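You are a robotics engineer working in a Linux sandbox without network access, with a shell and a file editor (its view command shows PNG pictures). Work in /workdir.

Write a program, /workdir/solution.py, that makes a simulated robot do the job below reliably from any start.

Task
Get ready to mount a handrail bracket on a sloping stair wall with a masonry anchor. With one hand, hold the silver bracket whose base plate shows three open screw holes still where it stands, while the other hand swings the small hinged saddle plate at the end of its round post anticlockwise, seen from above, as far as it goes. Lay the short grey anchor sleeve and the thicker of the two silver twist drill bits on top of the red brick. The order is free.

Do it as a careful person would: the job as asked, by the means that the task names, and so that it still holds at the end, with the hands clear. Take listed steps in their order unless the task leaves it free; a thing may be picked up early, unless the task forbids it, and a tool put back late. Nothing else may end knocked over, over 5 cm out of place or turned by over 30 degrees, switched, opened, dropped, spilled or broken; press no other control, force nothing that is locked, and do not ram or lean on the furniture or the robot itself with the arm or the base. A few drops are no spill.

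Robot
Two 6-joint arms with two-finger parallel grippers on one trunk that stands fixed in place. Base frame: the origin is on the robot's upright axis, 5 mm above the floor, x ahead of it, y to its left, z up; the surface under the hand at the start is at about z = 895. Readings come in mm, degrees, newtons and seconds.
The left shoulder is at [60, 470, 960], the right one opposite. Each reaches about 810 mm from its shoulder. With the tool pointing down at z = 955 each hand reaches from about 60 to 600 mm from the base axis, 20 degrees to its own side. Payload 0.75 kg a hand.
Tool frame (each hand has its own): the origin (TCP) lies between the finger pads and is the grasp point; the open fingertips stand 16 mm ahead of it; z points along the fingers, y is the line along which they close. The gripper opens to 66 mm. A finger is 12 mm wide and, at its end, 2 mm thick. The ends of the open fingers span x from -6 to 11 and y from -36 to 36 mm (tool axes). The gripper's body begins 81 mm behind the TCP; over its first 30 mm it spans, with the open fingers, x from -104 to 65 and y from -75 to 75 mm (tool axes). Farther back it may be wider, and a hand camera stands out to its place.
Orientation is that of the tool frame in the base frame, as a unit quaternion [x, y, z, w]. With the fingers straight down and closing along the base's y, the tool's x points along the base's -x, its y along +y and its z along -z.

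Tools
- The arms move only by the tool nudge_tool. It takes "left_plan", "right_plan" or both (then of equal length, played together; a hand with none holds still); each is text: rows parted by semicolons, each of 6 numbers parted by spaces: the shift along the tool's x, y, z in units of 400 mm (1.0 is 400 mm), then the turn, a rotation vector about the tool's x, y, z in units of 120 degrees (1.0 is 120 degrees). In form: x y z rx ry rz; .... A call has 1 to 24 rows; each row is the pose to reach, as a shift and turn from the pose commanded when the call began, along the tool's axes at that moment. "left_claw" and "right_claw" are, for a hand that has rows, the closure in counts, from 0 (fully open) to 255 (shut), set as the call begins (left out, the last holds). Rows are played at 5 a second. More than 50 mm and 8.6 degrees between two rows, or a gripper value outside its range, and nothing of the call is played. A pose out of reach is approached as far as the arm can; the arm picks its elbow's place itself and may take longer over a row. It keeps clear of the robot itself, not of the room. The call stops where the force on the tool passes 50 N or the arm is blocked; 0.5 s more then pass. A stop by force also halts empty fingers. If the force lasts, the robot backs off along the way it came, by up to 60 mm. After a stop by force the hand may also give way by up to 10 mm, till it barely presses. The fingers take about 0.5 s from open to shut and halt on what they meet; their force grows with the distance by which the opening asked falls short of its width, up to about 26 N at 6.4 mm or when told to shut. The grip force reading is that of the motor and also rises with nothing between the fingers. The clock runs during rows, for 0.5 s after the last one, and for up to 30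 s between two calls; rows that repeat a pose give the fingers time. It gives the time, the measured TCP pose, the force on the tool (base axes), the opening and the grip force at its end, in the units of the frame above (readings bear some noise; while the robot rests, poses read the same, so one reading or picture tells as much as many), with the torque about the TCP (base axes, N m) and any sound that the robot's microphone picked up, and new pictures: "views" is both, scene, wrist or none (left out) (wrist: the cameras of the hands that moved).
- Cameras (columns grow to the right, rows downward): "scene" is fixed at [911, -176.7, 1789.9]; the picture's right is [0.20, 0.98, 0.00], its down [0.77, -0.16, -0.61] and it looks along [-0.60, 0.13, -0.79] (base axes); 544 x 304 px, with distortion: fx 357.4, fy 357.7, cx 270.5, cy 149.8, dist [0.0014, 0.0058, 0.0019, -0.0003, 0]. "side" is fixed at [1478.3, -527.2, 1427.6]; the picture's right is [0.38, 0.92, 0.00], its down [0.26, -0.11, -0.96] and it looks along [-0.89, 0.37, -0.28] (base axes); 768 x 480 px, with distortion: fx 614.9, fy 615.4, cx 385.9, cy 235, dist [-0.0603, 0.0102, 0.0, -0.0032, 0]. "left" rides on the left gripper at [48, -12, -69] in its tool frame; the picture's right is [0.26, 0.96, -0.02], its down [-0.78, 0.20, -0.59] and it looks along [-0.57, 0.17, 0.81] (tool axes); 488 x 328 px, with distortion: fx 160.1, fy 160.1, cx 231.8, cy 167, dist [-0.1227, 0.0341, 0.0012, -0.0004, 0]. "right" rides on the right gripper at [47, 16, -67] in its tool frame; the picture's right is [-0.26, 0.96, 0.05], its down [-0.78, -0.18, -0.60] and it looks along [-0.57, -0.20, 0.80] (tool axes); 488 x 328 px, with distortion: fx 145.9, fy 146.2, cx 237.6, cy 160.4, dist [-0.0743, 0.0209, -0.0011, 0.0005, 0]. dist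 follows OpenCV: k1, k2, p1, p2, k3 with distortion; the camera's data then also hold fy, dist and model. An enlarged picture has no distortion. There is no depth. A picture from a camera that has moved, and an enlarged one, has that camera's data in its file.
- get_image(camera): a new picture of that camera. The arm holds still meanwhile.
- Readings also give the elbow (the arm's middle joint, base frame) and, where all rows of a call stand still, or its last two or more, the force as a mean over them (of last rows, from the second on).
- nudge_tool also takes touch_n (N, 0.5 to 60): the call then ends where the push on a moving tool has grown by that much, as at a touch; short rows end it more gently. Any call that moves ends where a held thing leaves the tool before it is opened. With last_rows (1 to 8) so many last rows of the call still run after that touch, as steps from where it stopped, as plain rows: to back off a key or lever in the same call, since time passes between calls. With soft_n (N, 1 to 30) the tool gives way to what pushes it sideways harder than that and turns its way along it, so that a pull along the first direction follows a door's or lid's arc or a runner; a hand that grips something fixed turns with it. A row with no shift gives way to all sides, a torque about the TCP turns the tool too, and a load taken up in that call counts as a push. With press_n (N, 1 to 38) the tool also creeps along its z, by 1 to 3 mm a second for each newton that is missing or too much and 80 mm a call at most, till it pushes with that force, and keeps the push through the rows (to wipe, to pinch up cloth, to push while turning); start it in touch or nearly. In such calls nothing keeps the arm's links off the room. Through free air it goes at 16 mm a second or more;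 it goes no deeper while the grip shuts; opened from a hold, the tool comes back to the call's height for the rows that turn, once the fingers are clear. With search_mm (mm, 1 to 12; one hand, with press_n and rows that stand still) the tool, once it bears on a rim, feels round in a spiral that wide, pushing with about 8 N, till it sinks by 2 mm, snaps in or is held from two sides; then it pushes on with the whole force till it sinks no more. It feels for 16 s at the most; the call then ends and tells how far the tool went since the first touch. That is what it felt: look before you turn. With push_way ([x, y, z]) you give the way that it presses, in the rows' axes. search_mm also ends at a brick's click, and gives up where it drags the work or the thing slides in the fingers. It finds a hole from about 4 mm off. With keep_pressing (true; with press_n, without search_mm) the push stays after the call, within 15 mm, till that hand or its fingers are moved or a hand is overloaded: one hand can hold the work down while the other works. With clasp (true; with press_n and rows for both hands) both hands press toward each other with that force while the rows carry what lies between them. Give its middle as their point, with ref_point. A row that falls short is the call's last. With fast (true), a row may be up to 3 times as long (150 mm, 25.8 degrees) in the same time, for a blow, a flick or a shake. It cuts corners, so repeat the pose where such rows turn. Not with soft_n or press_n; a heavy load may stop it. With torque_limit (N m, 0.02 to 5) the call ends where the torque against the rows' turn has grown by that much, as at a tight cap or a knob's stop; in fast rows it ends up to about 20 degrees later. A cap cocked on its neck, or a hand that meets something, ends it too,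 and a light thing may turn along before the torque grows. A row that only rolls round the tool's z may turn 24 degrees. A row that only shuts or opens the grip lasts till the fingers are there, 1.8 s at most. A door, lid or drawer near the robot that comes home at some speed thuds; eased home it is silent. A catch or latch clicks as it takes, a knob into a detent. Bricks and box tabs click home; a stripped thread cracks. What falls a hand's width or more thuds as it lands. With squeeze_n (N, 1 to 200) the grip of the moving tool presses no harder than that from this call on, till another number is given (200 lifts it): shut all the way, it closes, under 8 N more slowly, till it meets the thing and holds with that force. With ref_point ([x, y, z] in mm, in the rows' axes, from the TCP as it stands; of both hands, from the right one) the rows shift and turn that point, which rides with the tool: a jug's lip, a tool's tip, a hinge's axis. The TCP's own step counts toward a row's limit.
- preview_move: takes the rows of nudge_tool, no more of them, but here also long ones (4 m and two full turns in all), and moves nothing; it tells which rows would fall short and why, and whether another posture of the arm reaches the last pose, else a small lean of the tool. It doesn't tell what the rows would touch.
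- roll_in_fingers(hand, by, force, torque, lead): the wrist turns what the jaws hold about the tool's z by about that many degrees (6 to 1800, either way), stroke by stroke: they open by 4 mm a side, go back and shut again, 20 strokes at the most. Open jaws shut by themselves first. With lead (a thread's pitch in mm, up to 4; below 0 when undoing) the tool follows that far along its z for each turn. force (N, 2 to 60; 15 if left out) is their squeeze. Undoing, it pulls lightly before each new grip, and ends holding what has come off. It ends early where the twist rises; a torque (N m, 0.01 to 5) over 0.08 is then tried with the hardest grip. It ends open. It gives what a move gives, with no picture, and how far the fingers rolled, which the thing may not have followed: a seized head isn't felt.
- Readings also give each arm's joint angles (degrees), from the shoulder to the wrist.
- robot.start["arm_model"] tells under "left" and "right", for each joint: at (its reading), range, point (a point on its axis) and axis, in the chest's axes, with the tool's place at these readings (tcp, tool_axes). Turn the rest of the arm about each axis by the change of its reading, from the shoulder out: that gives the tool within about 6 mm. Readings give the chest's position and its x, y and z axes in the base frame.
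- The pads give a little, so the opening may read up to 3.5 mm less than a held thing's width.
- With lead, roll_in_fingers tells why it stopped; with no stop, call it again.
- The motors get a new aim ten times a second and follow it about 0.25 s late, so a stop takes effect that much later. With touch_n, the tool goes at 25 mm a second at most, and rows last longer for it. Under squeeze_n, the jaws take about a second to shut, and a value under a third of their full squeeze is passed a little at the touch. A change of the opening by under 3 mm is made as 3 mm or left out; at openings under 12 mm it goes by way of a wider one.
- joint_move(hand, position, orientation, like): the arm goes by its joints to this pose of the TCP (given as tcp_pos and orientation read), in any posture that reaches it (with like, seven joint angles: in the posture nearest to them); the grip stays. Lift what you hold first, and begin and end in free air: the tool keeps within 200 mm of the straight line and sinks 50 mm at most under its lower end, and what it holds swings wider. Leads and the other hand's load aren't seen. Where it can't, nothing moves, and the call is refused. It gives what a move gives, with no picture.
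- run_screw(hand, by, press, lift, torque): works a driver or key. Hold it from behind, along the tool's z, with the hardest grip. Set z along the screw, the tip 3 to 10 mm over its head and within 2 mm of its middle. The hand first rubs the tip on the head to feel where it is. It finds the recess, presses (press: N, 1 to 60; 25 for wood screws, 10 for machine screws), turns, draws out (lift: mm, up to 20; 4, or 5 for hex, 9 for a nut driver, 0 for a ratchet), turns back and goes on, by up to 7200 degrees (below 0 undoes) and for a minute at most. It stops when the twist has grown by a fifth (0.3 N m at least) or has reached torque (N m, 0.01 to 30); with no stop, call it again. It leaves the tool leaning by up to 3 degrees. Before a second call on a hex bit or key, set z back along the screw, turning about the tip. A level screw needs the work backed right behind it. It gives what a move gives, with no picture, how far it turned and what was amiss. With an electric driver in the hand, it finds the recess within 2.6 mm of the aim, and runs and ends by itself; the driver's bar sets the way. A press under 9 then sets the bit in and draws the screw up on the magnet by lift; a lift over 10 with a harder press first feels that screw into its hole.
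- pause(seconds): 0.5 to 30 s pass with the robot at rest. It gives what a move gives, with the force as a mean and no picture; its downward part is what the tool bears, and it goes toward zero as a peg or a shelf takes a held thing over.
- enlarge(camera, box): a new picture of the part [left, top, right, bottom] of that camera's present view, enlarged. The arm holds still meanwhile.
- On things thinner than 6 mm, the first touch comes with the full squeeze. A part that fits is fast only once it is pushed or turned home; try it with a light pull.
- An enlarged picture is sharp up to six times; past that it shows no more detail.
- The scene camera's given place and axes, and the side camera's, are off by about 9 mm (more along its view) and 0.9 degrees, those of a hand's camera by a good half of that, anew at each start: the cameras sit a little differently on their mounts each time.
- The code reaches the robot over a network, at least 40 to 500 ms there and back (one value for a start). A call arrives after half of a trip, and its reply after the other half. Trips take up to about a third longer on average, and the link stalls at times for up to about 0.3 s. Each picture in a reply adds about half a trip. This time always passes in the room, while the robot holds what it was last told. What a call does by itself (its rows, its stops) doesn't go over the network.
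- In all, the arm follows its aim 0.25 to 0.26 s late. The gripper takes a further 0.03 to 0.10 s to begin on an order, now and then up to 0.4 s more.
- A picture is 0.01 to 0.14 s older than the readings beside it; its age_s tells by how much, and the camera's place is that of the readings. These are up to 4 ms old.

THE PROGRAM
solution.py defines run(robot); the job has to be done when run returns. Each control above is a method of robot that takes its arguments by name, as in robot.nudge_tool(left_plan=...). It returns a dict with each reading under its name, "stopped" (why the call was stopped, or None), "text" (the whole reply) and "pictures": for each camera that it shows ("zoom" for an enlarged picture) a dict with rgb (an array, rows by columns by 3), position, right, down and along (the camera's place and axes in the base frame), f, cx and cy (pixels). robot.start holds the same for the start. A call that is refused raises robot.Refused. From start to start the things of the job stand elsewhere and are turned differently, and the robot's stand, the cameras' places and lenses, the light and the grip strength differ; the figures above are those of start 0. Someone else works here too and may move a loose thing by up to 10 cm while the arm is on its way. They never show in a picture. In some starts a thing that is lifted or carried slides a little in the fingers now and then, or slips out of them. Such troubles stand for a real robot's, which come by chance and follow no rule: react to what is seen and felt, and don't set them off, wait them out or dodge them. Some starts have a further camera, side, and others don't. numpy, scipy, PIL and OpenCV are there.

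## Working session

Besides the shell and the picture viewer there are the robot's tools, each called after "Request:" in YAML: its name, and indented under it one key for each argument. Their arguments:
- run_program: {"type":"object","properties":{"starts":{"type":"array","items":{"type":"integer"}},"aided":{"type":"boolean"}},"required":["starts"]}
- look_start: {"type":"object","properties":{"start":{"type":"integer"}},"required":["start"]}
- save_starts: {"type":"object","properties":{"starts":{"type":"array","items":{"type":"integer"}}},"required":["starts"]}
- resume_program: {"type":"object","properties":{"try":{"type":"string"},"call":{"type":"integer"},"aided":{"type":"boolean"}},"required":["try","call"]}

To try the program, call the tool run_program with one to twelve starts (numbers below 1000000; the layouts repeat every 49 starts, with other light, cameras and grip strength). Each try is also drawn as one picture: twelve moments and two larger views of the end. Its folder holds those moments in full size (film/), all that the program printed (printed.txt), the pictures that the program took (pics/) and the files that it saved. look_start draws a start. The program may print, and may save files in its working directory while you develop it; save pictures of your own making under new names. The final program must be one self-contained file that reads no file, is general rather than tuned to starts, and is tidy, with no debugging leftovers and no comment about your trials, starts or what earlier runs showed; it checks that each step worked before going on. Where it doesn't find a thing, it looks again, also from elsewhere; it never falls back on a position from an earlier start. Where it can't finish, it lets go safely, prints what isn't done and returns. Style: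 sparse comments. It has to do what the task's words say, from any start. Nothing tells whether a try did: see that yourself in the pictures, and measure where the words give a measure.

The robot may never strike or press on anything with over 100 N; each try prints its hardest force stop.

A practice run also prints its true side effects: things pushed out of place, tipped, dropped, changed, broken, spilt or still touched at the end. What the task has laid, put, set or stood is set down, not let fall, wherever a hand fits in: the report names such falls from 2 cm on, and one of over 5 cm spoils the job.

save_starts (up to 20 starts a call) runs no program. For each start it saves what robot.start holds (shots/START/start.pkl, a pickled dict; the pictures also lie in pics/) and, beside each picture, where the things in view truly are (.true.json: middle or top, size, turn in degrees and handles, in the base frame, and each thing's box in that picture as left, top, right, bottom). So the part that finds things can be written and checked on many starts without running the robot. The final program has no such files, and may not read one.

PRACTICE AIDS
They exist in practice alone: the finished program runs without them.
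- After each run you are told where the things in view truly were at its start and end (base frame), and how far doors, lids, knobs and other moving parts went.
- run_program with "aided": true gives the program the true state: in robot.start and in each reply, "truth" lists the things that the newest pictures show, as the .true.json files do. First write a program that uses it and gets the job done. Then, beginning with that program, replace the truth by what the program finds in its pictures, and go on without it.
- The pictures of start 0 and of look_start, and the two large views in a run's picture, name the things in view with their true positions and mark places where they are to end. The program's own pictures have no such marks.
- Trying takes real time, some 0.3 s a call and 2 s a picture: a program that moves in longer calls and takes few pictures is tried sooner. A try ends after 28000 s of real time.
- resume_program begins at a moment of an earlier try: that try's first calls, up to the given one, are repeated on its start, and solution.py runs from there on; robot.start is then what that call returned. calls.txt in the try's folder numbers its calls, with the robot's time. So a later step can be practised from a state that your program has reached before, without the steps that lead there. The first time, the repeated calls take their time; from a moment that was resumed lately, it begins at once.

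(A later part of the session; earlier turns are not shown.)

```bash
cd /workdir && cat p1_geo.py p3_arm.py
```

```text
"""Swing the handrail bracket's saddle to its stop, then lay the anchor sleeve and the thick bit on the brick.

Lengths are in mm, angles in degrees. Things are found by fitting their outlines to the edges in a picture.
"""
from collections import Counter
from contextlib import suppress
from copy import copy
from dataclasses import dataclass, replace
from functools import lru_cache
from itertools import chain, product

import cv2
import numpy as np
from scipy.spatial import ConvexHull
from scipy.spatial.transform import Rotation

X, Y, Z = np.eye(3)


class Trouble(Exception):
    pass


class Hopeless(Trouble):
    pass


# Geometry

def turn(vector):
    return Rotation.from_rotvec(vector, degrees=True).as_matrix()


def turn_of(matrix):
    return Rotation.from_matrix(matrix).as_rotvec(degrees=True)


def about_z(angle):
    c, s = np.cos(np.radians(angle)), np.sin(np.radians(angle))
    return np.array([[c, -s, 0], [s, c, 0], [0, 0, 1]])


def about_y(angle):
    c, s = np.cos(np.radians(angle)), np.sin(np.radians(angle))
    return np.array([[c, 0, s], [0, 1, 0], [-s, 0, c]])


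def heading(v):
    return np.degrees(np.arctan2(v[1], v[0]))


def size(v):
    return float(np.linalg.norm(v))


def unit(v):
    return v / np.maximum(np.linalg.norm(v, axis=-1, keepdims=True), 1e-9)


class Pose:
    def __init__(self, place=(0, 0, 0), axes=np.eye(3)):
        self.place, self.axes = np.array(place, float), axes

    @staticmethod
    def putting(point, place, axes):
        """The pose with these axes that has its own point at place."""
        return Pose(place - axes @ point, axes)

    def __call__(self, points):
        return np.asarray(points) @ self.axes.T + self.place

    def __matmul__(self, other):
        return Pose(self(other.place), self.axes @ other.axes)

    def local(self, points):
        return (points - self.place) @ self.axes

    def inverse(self):
        return Pose(-self.place @ self.axes, self.axes.T)

    def moved(self, shift):
        return Pose(self.place + shift, self.axes)

    def swung(self, angle):
        return Pose(self.place, about_z(angle) @ self.axes)

    def level(self):
        return Pose(self.place, about_z(heading(self.axes[:, 0])))


class Solid:
    """The convex hull of some corners."""

    def __init__(self, corners):
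        self.corners = np.array(corners, float)
        hull = ConvexHull(self.corners)
        self.planes = np.unique(hull.equations.round(5), axis=0)
        blends = np.array([b for b in product(range(5), repeat=3) if sum(b) == 4]) / 4
        self.skin = np.unique((blends @ self.corners[hull.simplices]).reshape(-1, 3).round(1), axis=0)

    def heights(self, points):
        return points @ self.planes[:, :3].T + self.planes[:, 3]

    def gap(self, points):
        return self.heights(points).max(-1).min()

    def hides(self, points, eye, margin=0.0):
        start = self.heights(points) - margin
        rise = self.heights(eye) - margin - start
        crossing = -start / np.where(rise == 0, 1e-9, rise)
        entry = np.where(rise < 0, crossing, 0).max(-1)
        leave = np.where(rise >= 0, crossing, 1).min(-1)
        return np.maximum(entry, 0) < np.minimum(leave, 1)


def box(xs, ys, zs):
    return Solid(list(product(xs, ys, zs)))


def line(a, b, count):
    a, b = np.array(a, float), np.array(b, float)
    return a + np.outer((np.arange(count) + 0.5) / count, b - a), np.tile(unit(b - a), (count, 1))


def arc(centre, first, second, angles):
    c, s = np.cos(np.radians(angles))[:, None], np.sin(np.radians(angles))[:, None]
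    return centre + c * first + s * second, unit(c * second - s * first)


def join(curves):
    """Points, tangents and part names of (name, curve) pairs."""
    return (np.vstack([c[0] for _, c in curves]), np.vstack([c[1] for _, c in curves]),
            np.concatenate([[name] * len(c[0]) for name, c in curves]))


# The hand, in its tool frame

FULL_OPENING = 66.0
TIP = np.array([3.2, 0, 16])
LENS = np.array([49, 0, -67])
DOWN = np.diag([1.0, -1, -1])
HAND_BODY = [box((-38, 38), (-76, 76), (-118, -81)), box((-45, 45), (-45, 45), (-235, -118)),
             box((-110, -38), (-30, 30), (-155, -94)), box((30, 68), (-32, 32), (-105, -55))]


@lru_cache(maxsize=None)
def fingers(opening):
    sections = [(16, (-1.8, 8.2), (0, 1.2)), (-36, (-20, 19), (4.5, 24)), (-81, (-20, 19), (4.5, 24))]
    return [Solid([(x, s * (opening / 2 + y), z) for z, xs, ys in sections for x in xs for y in ys])
            for s in (-1, 1)]


def hand_solids(opening):
    return fingers(round(opening)) + HAND_BODY


def skin_of(solids):
    return np.vstack([solid.skin for solid in solids])


def clearance(pose, solids, other_pose, others):
    theirs = pose.local(other_pose(skin_of(others)))
    ours = other_pose.local(pose(skin_of(solids)))
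    return min([solid.gap(theirs) for solid in solids] + [other.gap(ours) for other in others])


# The robot

class Linkage:
    """Waist, shoulder, elbow and a spherical wrist, for either arm in the right arm's signs."""
    used = [0, 1, 3, 4, 5, 6]
    straightest = 34
    flip = 80

    def __init__(self, start, side):
        model = start['arm_model'][side]
        mirror = np.sign(model['axis'][0][2])
        self.signs = np.array([mirror, 1, 1, mirror, 1, mirror])
        self.low, self.high = np.sort(np.array(model['range'])[self.used] * self.signs[:, None], axis=1).T
        self.low[2] = self.straightest
        at = np.array(model['at'])[self.used] * self.signs
        shoulder, elbow, wrist = (np.array(model['point'][i]) for i in (1, 3, 5))
        self.shoulder = shoulder + start['chest position']
        self.upper, self.fore, self.hand = size(elbow - shoulder), size(wrist - elbow), size(model['tcp'] - wrist)
        self.crank = heading((about_z(-at[0]) @ (elbow - shoulder))[[2, 0]]) - at[1]

    def forward(self, q):
        waist = about_z(q[0])
        fore = waist @ about_y(q[1] + q[2])
        axes = fore @ about_z(q[3]) @ about_y(q[4]) @ about_z(q[5])
        elbow = self.shoulder + self.upper * (waist @ about_y(q[1] + self.crank))[:, 2]
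        return Pose(elbow + self.fore * fore[:, 2] + self.hand * axes[:, 2], axes)

    def inverse(self, pose):
        wrist = pose(-self.hand * Z) - self.shoulder
        cosine = (wrist @ wrist - self.upper ** 2 - self.fore ** 2) / (2 * self.upper * self.fore)
        if abs(cosine) >= 1:
            return None
        bend = np.arccos(cosine)
        upper = heading([wrist[2], size(wrist[:2])]) - heading([self.upper + self.fore * cosine, self.fore * np.sin(bend)])
        q = [heading(wrist), upper - self.crank, np.degrees(bend) + self.crank]
        m = (about_z(q[0]) @ about_y(q[1] + q[2])).T @ pose.axes
        q = np.array(q + [heading(m[:2, 2]), heading([m[2, 2], size(m[:2, 2])]), heading([-m[2, 0], m[2, 1]])])
        return q if ((q >= self.low) & (q <= self.high)).all() else None

    def eased(self, pose):
        """The pose, leant about the fingertips towards the shoulder if that brings it within reach."""
        axis = unit(np.cross(self.shoulder - pose(TIP), pose.axes[:, 2]))
        for angle in range(22):
            leant = Pose.putting(TIP, pose(TIP), turn(angle * axis) @ pose.axes)
            q = self.inverse(leant)
            if q is not None and q[2] > self.straightest + 3:
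                return leant
        return pose

    def strain(self, *poses):
        """A cost that grows towards the joints' ends and the straight wrist; infinite out of reach or if the wrist flips."""
        joints = []
        for pose in poses:
            q = self.inverse(pose)
            if q is None or joints and np.abs(q - joints[-1]).max() > self.flip:
                return np.inf
            joints.append(q)
        q = np.array(joints)
        room = np.c_[np.minimum(q - self.low, self.high - q) - 5, q[:, 4] - 15, (115 - np.abs(q[:, 3])) / 2]
        return np.inf if room.min() < 0 else float((np.maximum(1 - room / 18, 0) ** 2).sum(1).max())

    def jacobian(self, q, point):
        here = self.forward(q)
        steps = [self.forward(q + d) for d in 0.01 * np.eye(6)]
        return np.column_stack([np.r_[s(point) - here(point), turn_of(s.axes @ here.axes.T)] for s in steps]) / 0.01


@dataclass
class Load:
    """The openings between which a thing is held, and the one that lets it go."""
    thinnest: float
    thickest: float
    loose: float


class Arm:
    # How far a joint's aim must swing over before the joint follows a reversal.
    play = np.array([0.22, 1.85, 0.55, 0.2, 0.3, 0.15])

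    def __init__(self, cell, side):
        self.cell, self.side = cell, side
        self.linkage = Linkage(cell.robot.start, side)
        picture = cell.robot.start['pictures'][side]
        self.camera = View(picture)
        self.mount = self.pose.inverse() @ Pose(self.camera.eye, self.camera.axes)
        self.lens_error, self.lens_score, self.load = np.zeros(3), FINGERTIPS.least_score, None
        self.reset_aim()

    def reading(self, name):
        return self.cell.readings[f'{self.side}_{name}']

    @property
    def pose(self):
        return Pose(self.reading('tcp_pos'), Rotation.from_quat(self.reading('orientation')).as_matrix())

    @property
    def joints(self):
        return np.array(self.reading('joint angles'))[self.linkage.used] * self.linkage.signs

    @property
    def opening(self):
        return self.reading('gripper_width')

    def reset_aim(self):
        self.aim, self.way = self.joints, np.zeros(6)

    def rows(self, aims):
        origin = self.linkage.forward(self.aim).inverse()
        steps = [origin @ self.linkage.forward(q) for q in aims]
        return ';'.join(' '.join(f'{v:.6f}' for v in np.r_[s.place / 400, turn_of(s.axes) / 120]) for s in steps)

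    def send(self, aims, **options):
        for first in range(0, len(aims), 24):
            self.cell.play({self: aims[first:first + 24]}, **options)

    def turn_joints(self, changes):
        """Play a row for each change of the joints, taking up their play where they reverse."""
        aims = [self.aim]
        for change in changes:
            way = np.where(np.abs(change) > 0.05, np.sign(change), self.way)
            aims.append(aims[-1] + change + self.play * (way - self.way) / 2)
            self.way = way
        self.send(aims[1:])

    def path(self, start, goal, pace):
        """Joint angles along the fingertips' straight way between two poses, or None."""
        first, last = self.linkage.inverse(start), self.linkage.inverse(self.linkage.eased(goal))
        if last is None:
            return None
        first = self.joints if first is None else first
        rows = int(max(size(goal(TIP) - start(TIP)) / pace, size((last - first)[3:]) / 5.5)) + 1
        path = [first]
        for share in np.arange(1, rows + 1) / rows:
            axes = self.linkage.forward(first + share * (last - first)).axes
            q = self.linkage.inverse(Pose.putting(TIP, start(TIP) + share * (goal(TIP) - start(TIP)), axes))
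            if q is None or np.abs(q - path[-1]).max() > 25:
                return None
            path.append(q)

    def go(self, goal, pace=25.0, aloft=False):
        path = self.path(self.pose, goal, pace)
        if path is None or not aloft and np.ptp(path, axis=0).max() > self.linkage.flip:
            raise Trouble(f'the {self.side} arm has no way to its goal')
        self.turn_joints(np.vstack([np.diff(path, axis=0), np.zeros(6)]))

    def swing_to(self, goal):
        """Go by the joints, which also works from a stretched or odd posture."""
        joints = self.linkage.inverse(goal)
        like = np.insert(joints * self.linkage.signs, 2, 0)
        reply = self.cell.robot.joint_move(hand=self.side, position=goal.place.tolist(), like=like.tolist(),
                                           orientation=Rotation.from_matrix(goal.axes).as_quat().tolist())
        self.cell.readings.update(reply)
        self.reset_aim()
        if reply['stopped']:
            raise Trouble(f"a move fell short: {reply['stopped']}")
        self.aim = joints

    def edge(self, shift, axes, point=TIP):
        """One small step of a point of the hand; the other joints spare the stiff shoulder a reversal."""
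        jacobian = self.linkage.jacobian(self.joints, point)
        twist = turn_of(axes @ self.pose.axes.T)
        weights = np.array([1, 1, 1, 0.6, 0.6, 0.6])
        wanted = np.r_[shift, twist * min(1, 3 / max(size(twist), 1e-6))] * weights
        for free in (np.ones(6), np.array([1, 0, 1, 1, 1, 1])):
            j = jacobian * weights[:, None] * free
            change = np.linalg.solve(j.T @ j + 0.03 * np.eye(6), j.T @ wanted)
            if change[1] * self.way[1] >= 0 or abs(change[1]) > 1.2:
                break
        self.turn_joints([change / max(np.abs(change).max() / 5, 1)])

    def bear_down(self):
        """Make the joints' friction resist any lifting."""
        self.turn_joints([np.array([0, 0.25, 0.1, 0, 0, 0])])

    def lift(self, height):
        """Rise by the shoulder alone; it starts late, and the other joints would drag the fingertips meanwhile."""
        top = self.pose(TIP)[2] + height
        for _ in range(16):
            if self.pose(TIP)[2] < top:
                self.turn_joints([np.array([0, -0.5, 0, 0, 0, 0])])

    def near(self, goal, point, tolerance):
        twist = size(turn_of(goal.axes @ self.pose.axes.T))
        return size(goal(point) - self.pose(point)) < tolerance and twist < 2 + tolerance / 4

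    def settle(self, goal, point=TIP, tolerance=1.2):
        goal = self.linkage.eased(goal)
        for _ in range(5):
            if self.near(goal, point, tolerance):
                return
            if self.near(goal, point, 11):
                self.edge(0.85 * (goal(point) - self.pose(point)), goal.axes, point)
            else:
                self.go(goal, 12)

    def grip(self, opening, rows=2, **options):
        claw = int(round(255 * (1 - opening / FULL_OPENING)))
        self.send([self.aim] * rows, **{f'{self.side}_claw': claw}, **options)

    def clasp(self, load):
        """Shut with all force; naming a limit only makes the jaws go slowly."""
        self.load = load
        self.grip(0, squeeze_n=60)
        self.check_hold()

    @property
    def holds(self):
        return self.load is not None and self.load.thinnest < self.opening < self.load.thickest

    def check_hold(self):
        if not self.holds:
            raise Trouble(f'the {self.side} hand has no proper hold, at {self.opening:.0f} mm')

    def release(self):
        if self.load:
            load, self.load = self.load, None
            self.grip(load.loose)

    def touch_down(self, goal):
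        """Lower the fingertips over their goal until they lag by more than friction has made them, and ease off."""
        goal = self.linkage.eased(goal)
        aims, lag, sunk = [], 0.0, 0.0
        while (height := (self.pose(TIP) - goal(TIP))[2]) > -24:
            if lag > (6.3 if height < 18 else 16):
                return self.send([aims[-3]])
            aims.append(self.aim)
            self.edge((goal(TIP) - self.pose(TIP)) * [0.6, 0.6, 0] * (sunk > 1) - 2.5 * Z, goal.axes if sunk > 1 else self.pose.axes)
            sunk = height - (self.pose(TIP) - goal(TIP))[2]
            lag = max((min(lag, 0) if sunk > 1 else lag) + 2.5 - max(sunk, 0), -6)
        raise Trouble('the hand met no surface')

    def set_down(self, goal):
        """Let go in two steps, so that a round thing comes to rest between the fingertips."""
        self.settle(goal.moved(30 * Z), tolerance=5)
        self.touch_down(goal)
        self.grip(self.opening + 3.2)
        self.release()

    def view(self, points, detail, blockers=()):
        whole, lens = copy(self.camera), self.pose @ self.mount
        shift = self.pose.axes @ self.lens_error
        whole.eye, whole.axes = lens.place + shift, lens.axes
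        picture = self.cell.enlarged(self.side, whole, points, detail)
        return picture and View(picture, shift, [(self.pose, fingers(round(self.opening)), 1), *blockers], self.camera.cast)

    def calibrate(self):
        """Find the camera's true place on the hand from the open fingertips; tells whether they showed clearly."""
        tips = self.pose(FINGERTIPS.outline(None, 0)[0])
        view = self.view(np.vstack([around(tip, 14, 14) for tip in tips]), 0)
        view.blockers = []
        seen = FINGERTIPS.locate(view, self.pose)
        if seen.score > self.lens_score:
            self.lens_error, self.lens_score = self.lens_error - self.pose.local(seen.pose.place), seen.score
        return seen.score > 0.75


class Cell:
    """The robot with its latest readings and its cameras."""

    def __init__(self, robot):
        self.robot = robot
        self.readings = dict(robot.start)
        self.arms = [Arm(self, side) for side in ('left', 'right')]
        self.scene = View(robot.start['pictures']['scene'])
        self.scene_error = np.zeros(3)

    def other(self, arm):
        return self.arms[arm is self.arms[0]]

    def play(self, aims, **options):
        """Play each arm's joint aims as rows, together."""
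        reply = self.robot.nudge_tool(**{f'{arm.side}_plan': arm.rows(rows) for arm, rows in aims.items()}, **options)
        self.readings.update(reply)
        for arm, rows in aims.items():
            arm.aim = rows[-1]
        if reply['stopped'] or 'out of reach' in reply['text']:
            for arm in aims:
                arm.reset_aim()
            raise Trouble(f"a move fell short: {reply['stopped'] or 'out of reach'}")

    def enlarged(self, name, whole, points, detail):
        """A picture of these points with about detail pixels a mm, joined from tiles; None if they are out of view."""
        pixels = whole.project(points)
        low, high = np.maximum(pixels.min(0), 0), np.minimum(pixels.max(0), whole.shape)
        if (high - low).min() < 8:
            return None
        zoom = min(detail / whole.scale(points.mean(0)), 6)
        counts = np.ceil((high - low) * zoom / whole.shape - 0.15).clip(1).astype(int)
        step = (high - low) / counts
        tiles = []
        for index in np.array(list(np.ndindex(*counts))):
            box = np.r_[low + step * index - 3, low + step * (index + 1) + 3].clip(0, np.tile(whole.shape, 2))
            tiles.append(self.robot.enlarge(camera=name, box=[int(v) for v in box])['pictures']['zoom'])
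        return stitched(tiles)

    def view(self, points, detail, blockers=()):
        picture = self.enlarged('scene', self.scene, points - self.scene_error, detail)
        hands = [(arm.pose, hand_solids(arm.opening), 5) for arm in self.arms]
        return picture and View(picture, self.scene_error, [*hands, *blockers], self.scene.cast)


def stitched(tiles):
    """One picture from overlapping tiles, blended since each has an exposure of its own."""
    if len(tiles) == 1:
        return tiles[0]
    focal = tiles[0]['f']
    frames = [(np.array([[0, 0], t['rgb'].shape[1::-1]]) - [t['cx'], t['cy']]) * focal / t['f'] for t in tiles]
    low, high = np.vstack(frames).min(0), np.vstack(frames).max(0)
    total = 30 * np.append(np.median([tile['rgb'][::9, ::9] for tile in tiles], axis=(0, 1, 2)), 1).astype(np.float32)
    for tile, frame in zip(tiles, frames):
        rows, columns = (np.minimum(np.arange(n), np.arange(n)[::-1]) for n in tile['rgb'].shape[:2])
        weight = np.minimum.outer(rows, columns)[..., None].astype(np.float32) ** 2
        place = np.column_stack([np.eye(2) * focal / tile['f'], frame[0] - low])
        total = total + cv2.warpAffine(np.dstack([tile['rgb'] * weight, weight]), place, (high - low).astype(int))
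    return dict(tiles[0], rgb=total[..., :3] / total[..., 3:], cx=-low[0], cy=-low[1])


def around(centre, radius, height=0.0):
    """Points on a level ring, and on its copies above and below."""
    ring = arc(centre, radius * X, radius * Y, np.arange(0, 360, 30))[0]
    return np.vstack([ring - height * Z, ring + height * Z])
```

```bash
cd /workdir; cat tr.py st.py sj.py; cat trace.py only_saddle.py
```

```text
# tr.py '017*' : true bracket motion per call: plate shift x,y | yaw, roll, pitch | angle
from lg import *
for d in sorted(glob.glob('runs/'+sys.argv[1])):
    run=d.split('/')[-1]; p0=None; out=[]; last=None
    for e in load(run):
        if e[0]!='trace': continue
        b,s=e[2:4]; z=unit(np.array(s['axis'])); x=about_z(b['yaw']+90)[:,0]; x=unit(x-z*(x@z)); A=np.column_stack([x,np.cross(z,x),z])
        p0=p0 or Pose(b['centre'],A); r=turn_of(p0.axes.T@A); c=np.r_[p0.local(np.array(b['centre'])),r[2],r[0],r[1],s['now']]
        w=tuple(o<20 for o in e[4])
        if last is None or np.abs(c-last[0]).max()>2.4 or w!=last[1]:
            out.append('%d%s%d,%d,%d y%d r%d p%d a%d'%(e[1],':' if not any(w) else '=' if all(w) else '-',*np.round(c))); last=c,w
    print(run[4:],'|'.join(out[1:]))
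# st.py 24.83 [a b]: per clasp: hand in true hinge frame, widths during the stroke
from lg import *
n,s=sys.argv[1].split('.'); L=load('%03d_start%s'%(int(n),s)); a,b=[int(v) for v in sys.argv[2:4]] or (0,9999); T={}; on=None; o=''
I=lambda v:','.join('%d'%round(x) for x in v)
for e in L:
    if e[0]!='call': continue
    T.update({t['name']:t for t in e[4].get('truth') or []})
    if not a<=e[1]<=b or e[2]!='nudge_tool' or 'bracket saddle' not in T: continue
    R=e[4]; s=T['bracket saddle']; z=unit(np.array(s['axis'])); x=about_z(T['bare handrail bracket']['yaw']+90)[:,0]; x=unit(x-z*(x@z)); B=Pose(s['pivot'],np.column_stack([x,np.cross(z,x),z]))
    for k in('left','right'):
        if k+'_plan' not in e[3]: continue
        h=B.inverse()@Pose(R[k+'_tcp_pos'],Rotation.from_quat(R[k+'_orientation']).as_matrix())
        if e[3].get(k+'_claw')==255 and size(h.place)<60: on=k; o+='\n%d %s tip %s z %s g%.0f:'%(e[1],k[0],I(h(TIP)),I(100*h.axes[:,2]),R[k+'_grip_force'])
        elif k+'_claw' in e[3] and on==k: on=None
        if on==k: o+=' w%.1f j%.0f a%.0f |'%(R[k+'_gripper_width'],(heading(h.axes[:,1])+45)%180-45,s['now'])
print(o.strip())
# sj.py 27.84 a b : both hands' motion since call a in the first bracket frame: shift | roll,pitch,yaw ; elbow
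from lg import *
n,s=sys.argv[1].split('.'); L=load('%03d_start%s'%(int(n),s)); a,b=map(int,sys.argv[2:4]); B=sg([e for e in finds(L) if e[2]=='bracket'][0][8]).pose; P0={}
I=lambda v:','.join('%d'%round(x) for x in v)
for e in L:
    if e[0]=='call' and a<=e[1]<=b and e[2]=='nudge_tool':
        o=str(e[1])
        for k in('left','right'):
            R=e[4]; P=B.inverse()@Pose(R[k+'_tcp_pos'],Rotation.from_quat(R[k+'_orientation']).as_matrix()); p=P0.setdefault(k,P)
            o+=' %s %s|%s e%.0f w%.1f  '%(k[0],I(P(TIP)-p(TIP)),I(turn_of(P.axes@p.axes.T)),R[k+'_joint angles'][3],R[k+'_gripper_width'])
        print(o)


_play = Cell.play


def _traced(self, aims, **options):
    _play(self, aims, **options)
    s = _T.get('bracket saddle')
    if s and any(size(a.pose.place - s['pivot']) < 62 for a in aims) and (options or min(a.opening for a in self.arms) < 7 or len(next(iter(aims.values()))) > 1):
        u = self.scene.project(np.array(s['pivot'], float)).astype(int)
        r = _SPY._r.enlarge(camera='scene', box=[int(v) for v in (u[0] - 30, max(u[1] - 20, 0), u[0] + 40, u[1] + 40)])
        _T.update({t['name']: t for t in r.get('truth') or []})
        _LOG.append(('trace', _SPY.n, _T['bare handrail bracket'], _T['bracket saddle'], [a.opening for a in self.arms]))


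Cell.play = _traced


def _work(self):
    for arm in self.cell.arms:
        arm.calibrate()
    self.clear_away()
    self.attempt(BRACKET)
    return []
Job.work = _work
```

```bash
cd /workdir && python3 tr.py '029*'; python3 st.py 29.84; python3 st.py 29.83; cat runs/029_start84/dev.txt | cut -c1-220; cat runs/029_start84/printed.txt
```

```text
start58 23-0,0,0 y1 r0 p0 a0|46=-1,-1,0 y1 r0 p0 a0|47=-1,0,0 y1 r0 p0 a9|48=-1,-1,0 y1 r0 p0 a19|49=1,-1,0 y1 r0 p0 a28|50=-1,-1,0 y1 r0 p0 a36|51=-1,-2,0 y3 r-1 p0 a40|53--1,-2,0 y2 r0 p0 a40|61:-1,-2,0 y2 r0 p0 a40
start83 32-1,1,0 y0 r0 p0 a0|45=-1,1,0 y0 r0 p0 a0|47-8,0,3 y5 r-2 p6 a0|48-3,-2,2 y6 r-2 p5 a0|63=-2,-3,3 y9 r2 p6 a0|64=-1,-3,3 y10 r2 p7 a8|65=0,-3,4 y12 r3 p8 a18|66=0,-3,4 y12 r3 p9 a27|67=0,-3,5 y13 r4 p10 a37|69-1,-4,6 y16 r6 p11 a39|81:-7,-5,0 y12 r0 p0 a39
start84 25--1,1,2 y-1 r-2 p0 a0|42=-4,2,2 y3 r4 p1 a0|43=-4,-1,4 y8 r6 p5 a0|44=-4,-3,5 y12 r8 p7 a0|47--3,-7,10 y14 r1 p16 a0|48--6,-8,10 y14 r1 p16 a0|59:-15,-10,0 y13 r0 p0 a0
25 r tip -23,4,-10 z 22,79,-57 g33: w15.0 j86 a0 | w15.0 j85 a0 |
42 l tip 7,5,6 z -10,-82,-56 g33: w3.4 j12 a0 | w3.5 j16 a0 | w3.8 j19 a0 | w2.9 j26 a0 | w0.0 j37 a0 |
45 l tip 10,12,15 z 5,-77,-64 g33: w2.3 j24 a0 | w0.0 j34 a0 |
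63 l tip 9,5,13 z 1,-81,-59 g34: w4.7 j19 a0 | w4.7 j26 a8 | w4.4 j34 a18 | w4.4 j43 a27 | w3.9 j51 a37 | w3.9 j54 a39 |
  5 brick   s0.79 d[-18   8  -1] y3 a0/0 0.5s
  9 bracket s0.62 d[-16  13  -1] y-1 a-0/-0 9.8s
 12 bracket s0.61 d[ 4 -5 -8] y1 a-1/-0 1.1s
 15 bracket s0.62 d[ 7 -5 -5] y-0 a-1/-0 0.3s
 18 bracket s0.59 d[ 8 -5 -4] y-0 a-2/-0 0.3s
 21 bracket s0.61 d[ 9 -5 -4] y-3 a2/-0 0.3s
 30 bracket s0.63 d[ 3  6 -9] y-4 a-0/0 0.5s
 33 bracket s0.64 d[ 2  5 -7] y-4 a0/0 0.4s
 36 bracket s0.70 d[ 2  5 -7] y-4 a0/0 0.5s
 39 bracket s0.69 d[ 2  5 -6] y-4 a-0/0 0.3s
 50 bracket s0.16 d[1 3 0] y-2 a31/0 0.4s
bracket: the left hand does not see the bracket where it was
bracket: the left hand does not see the bracket where it was
```

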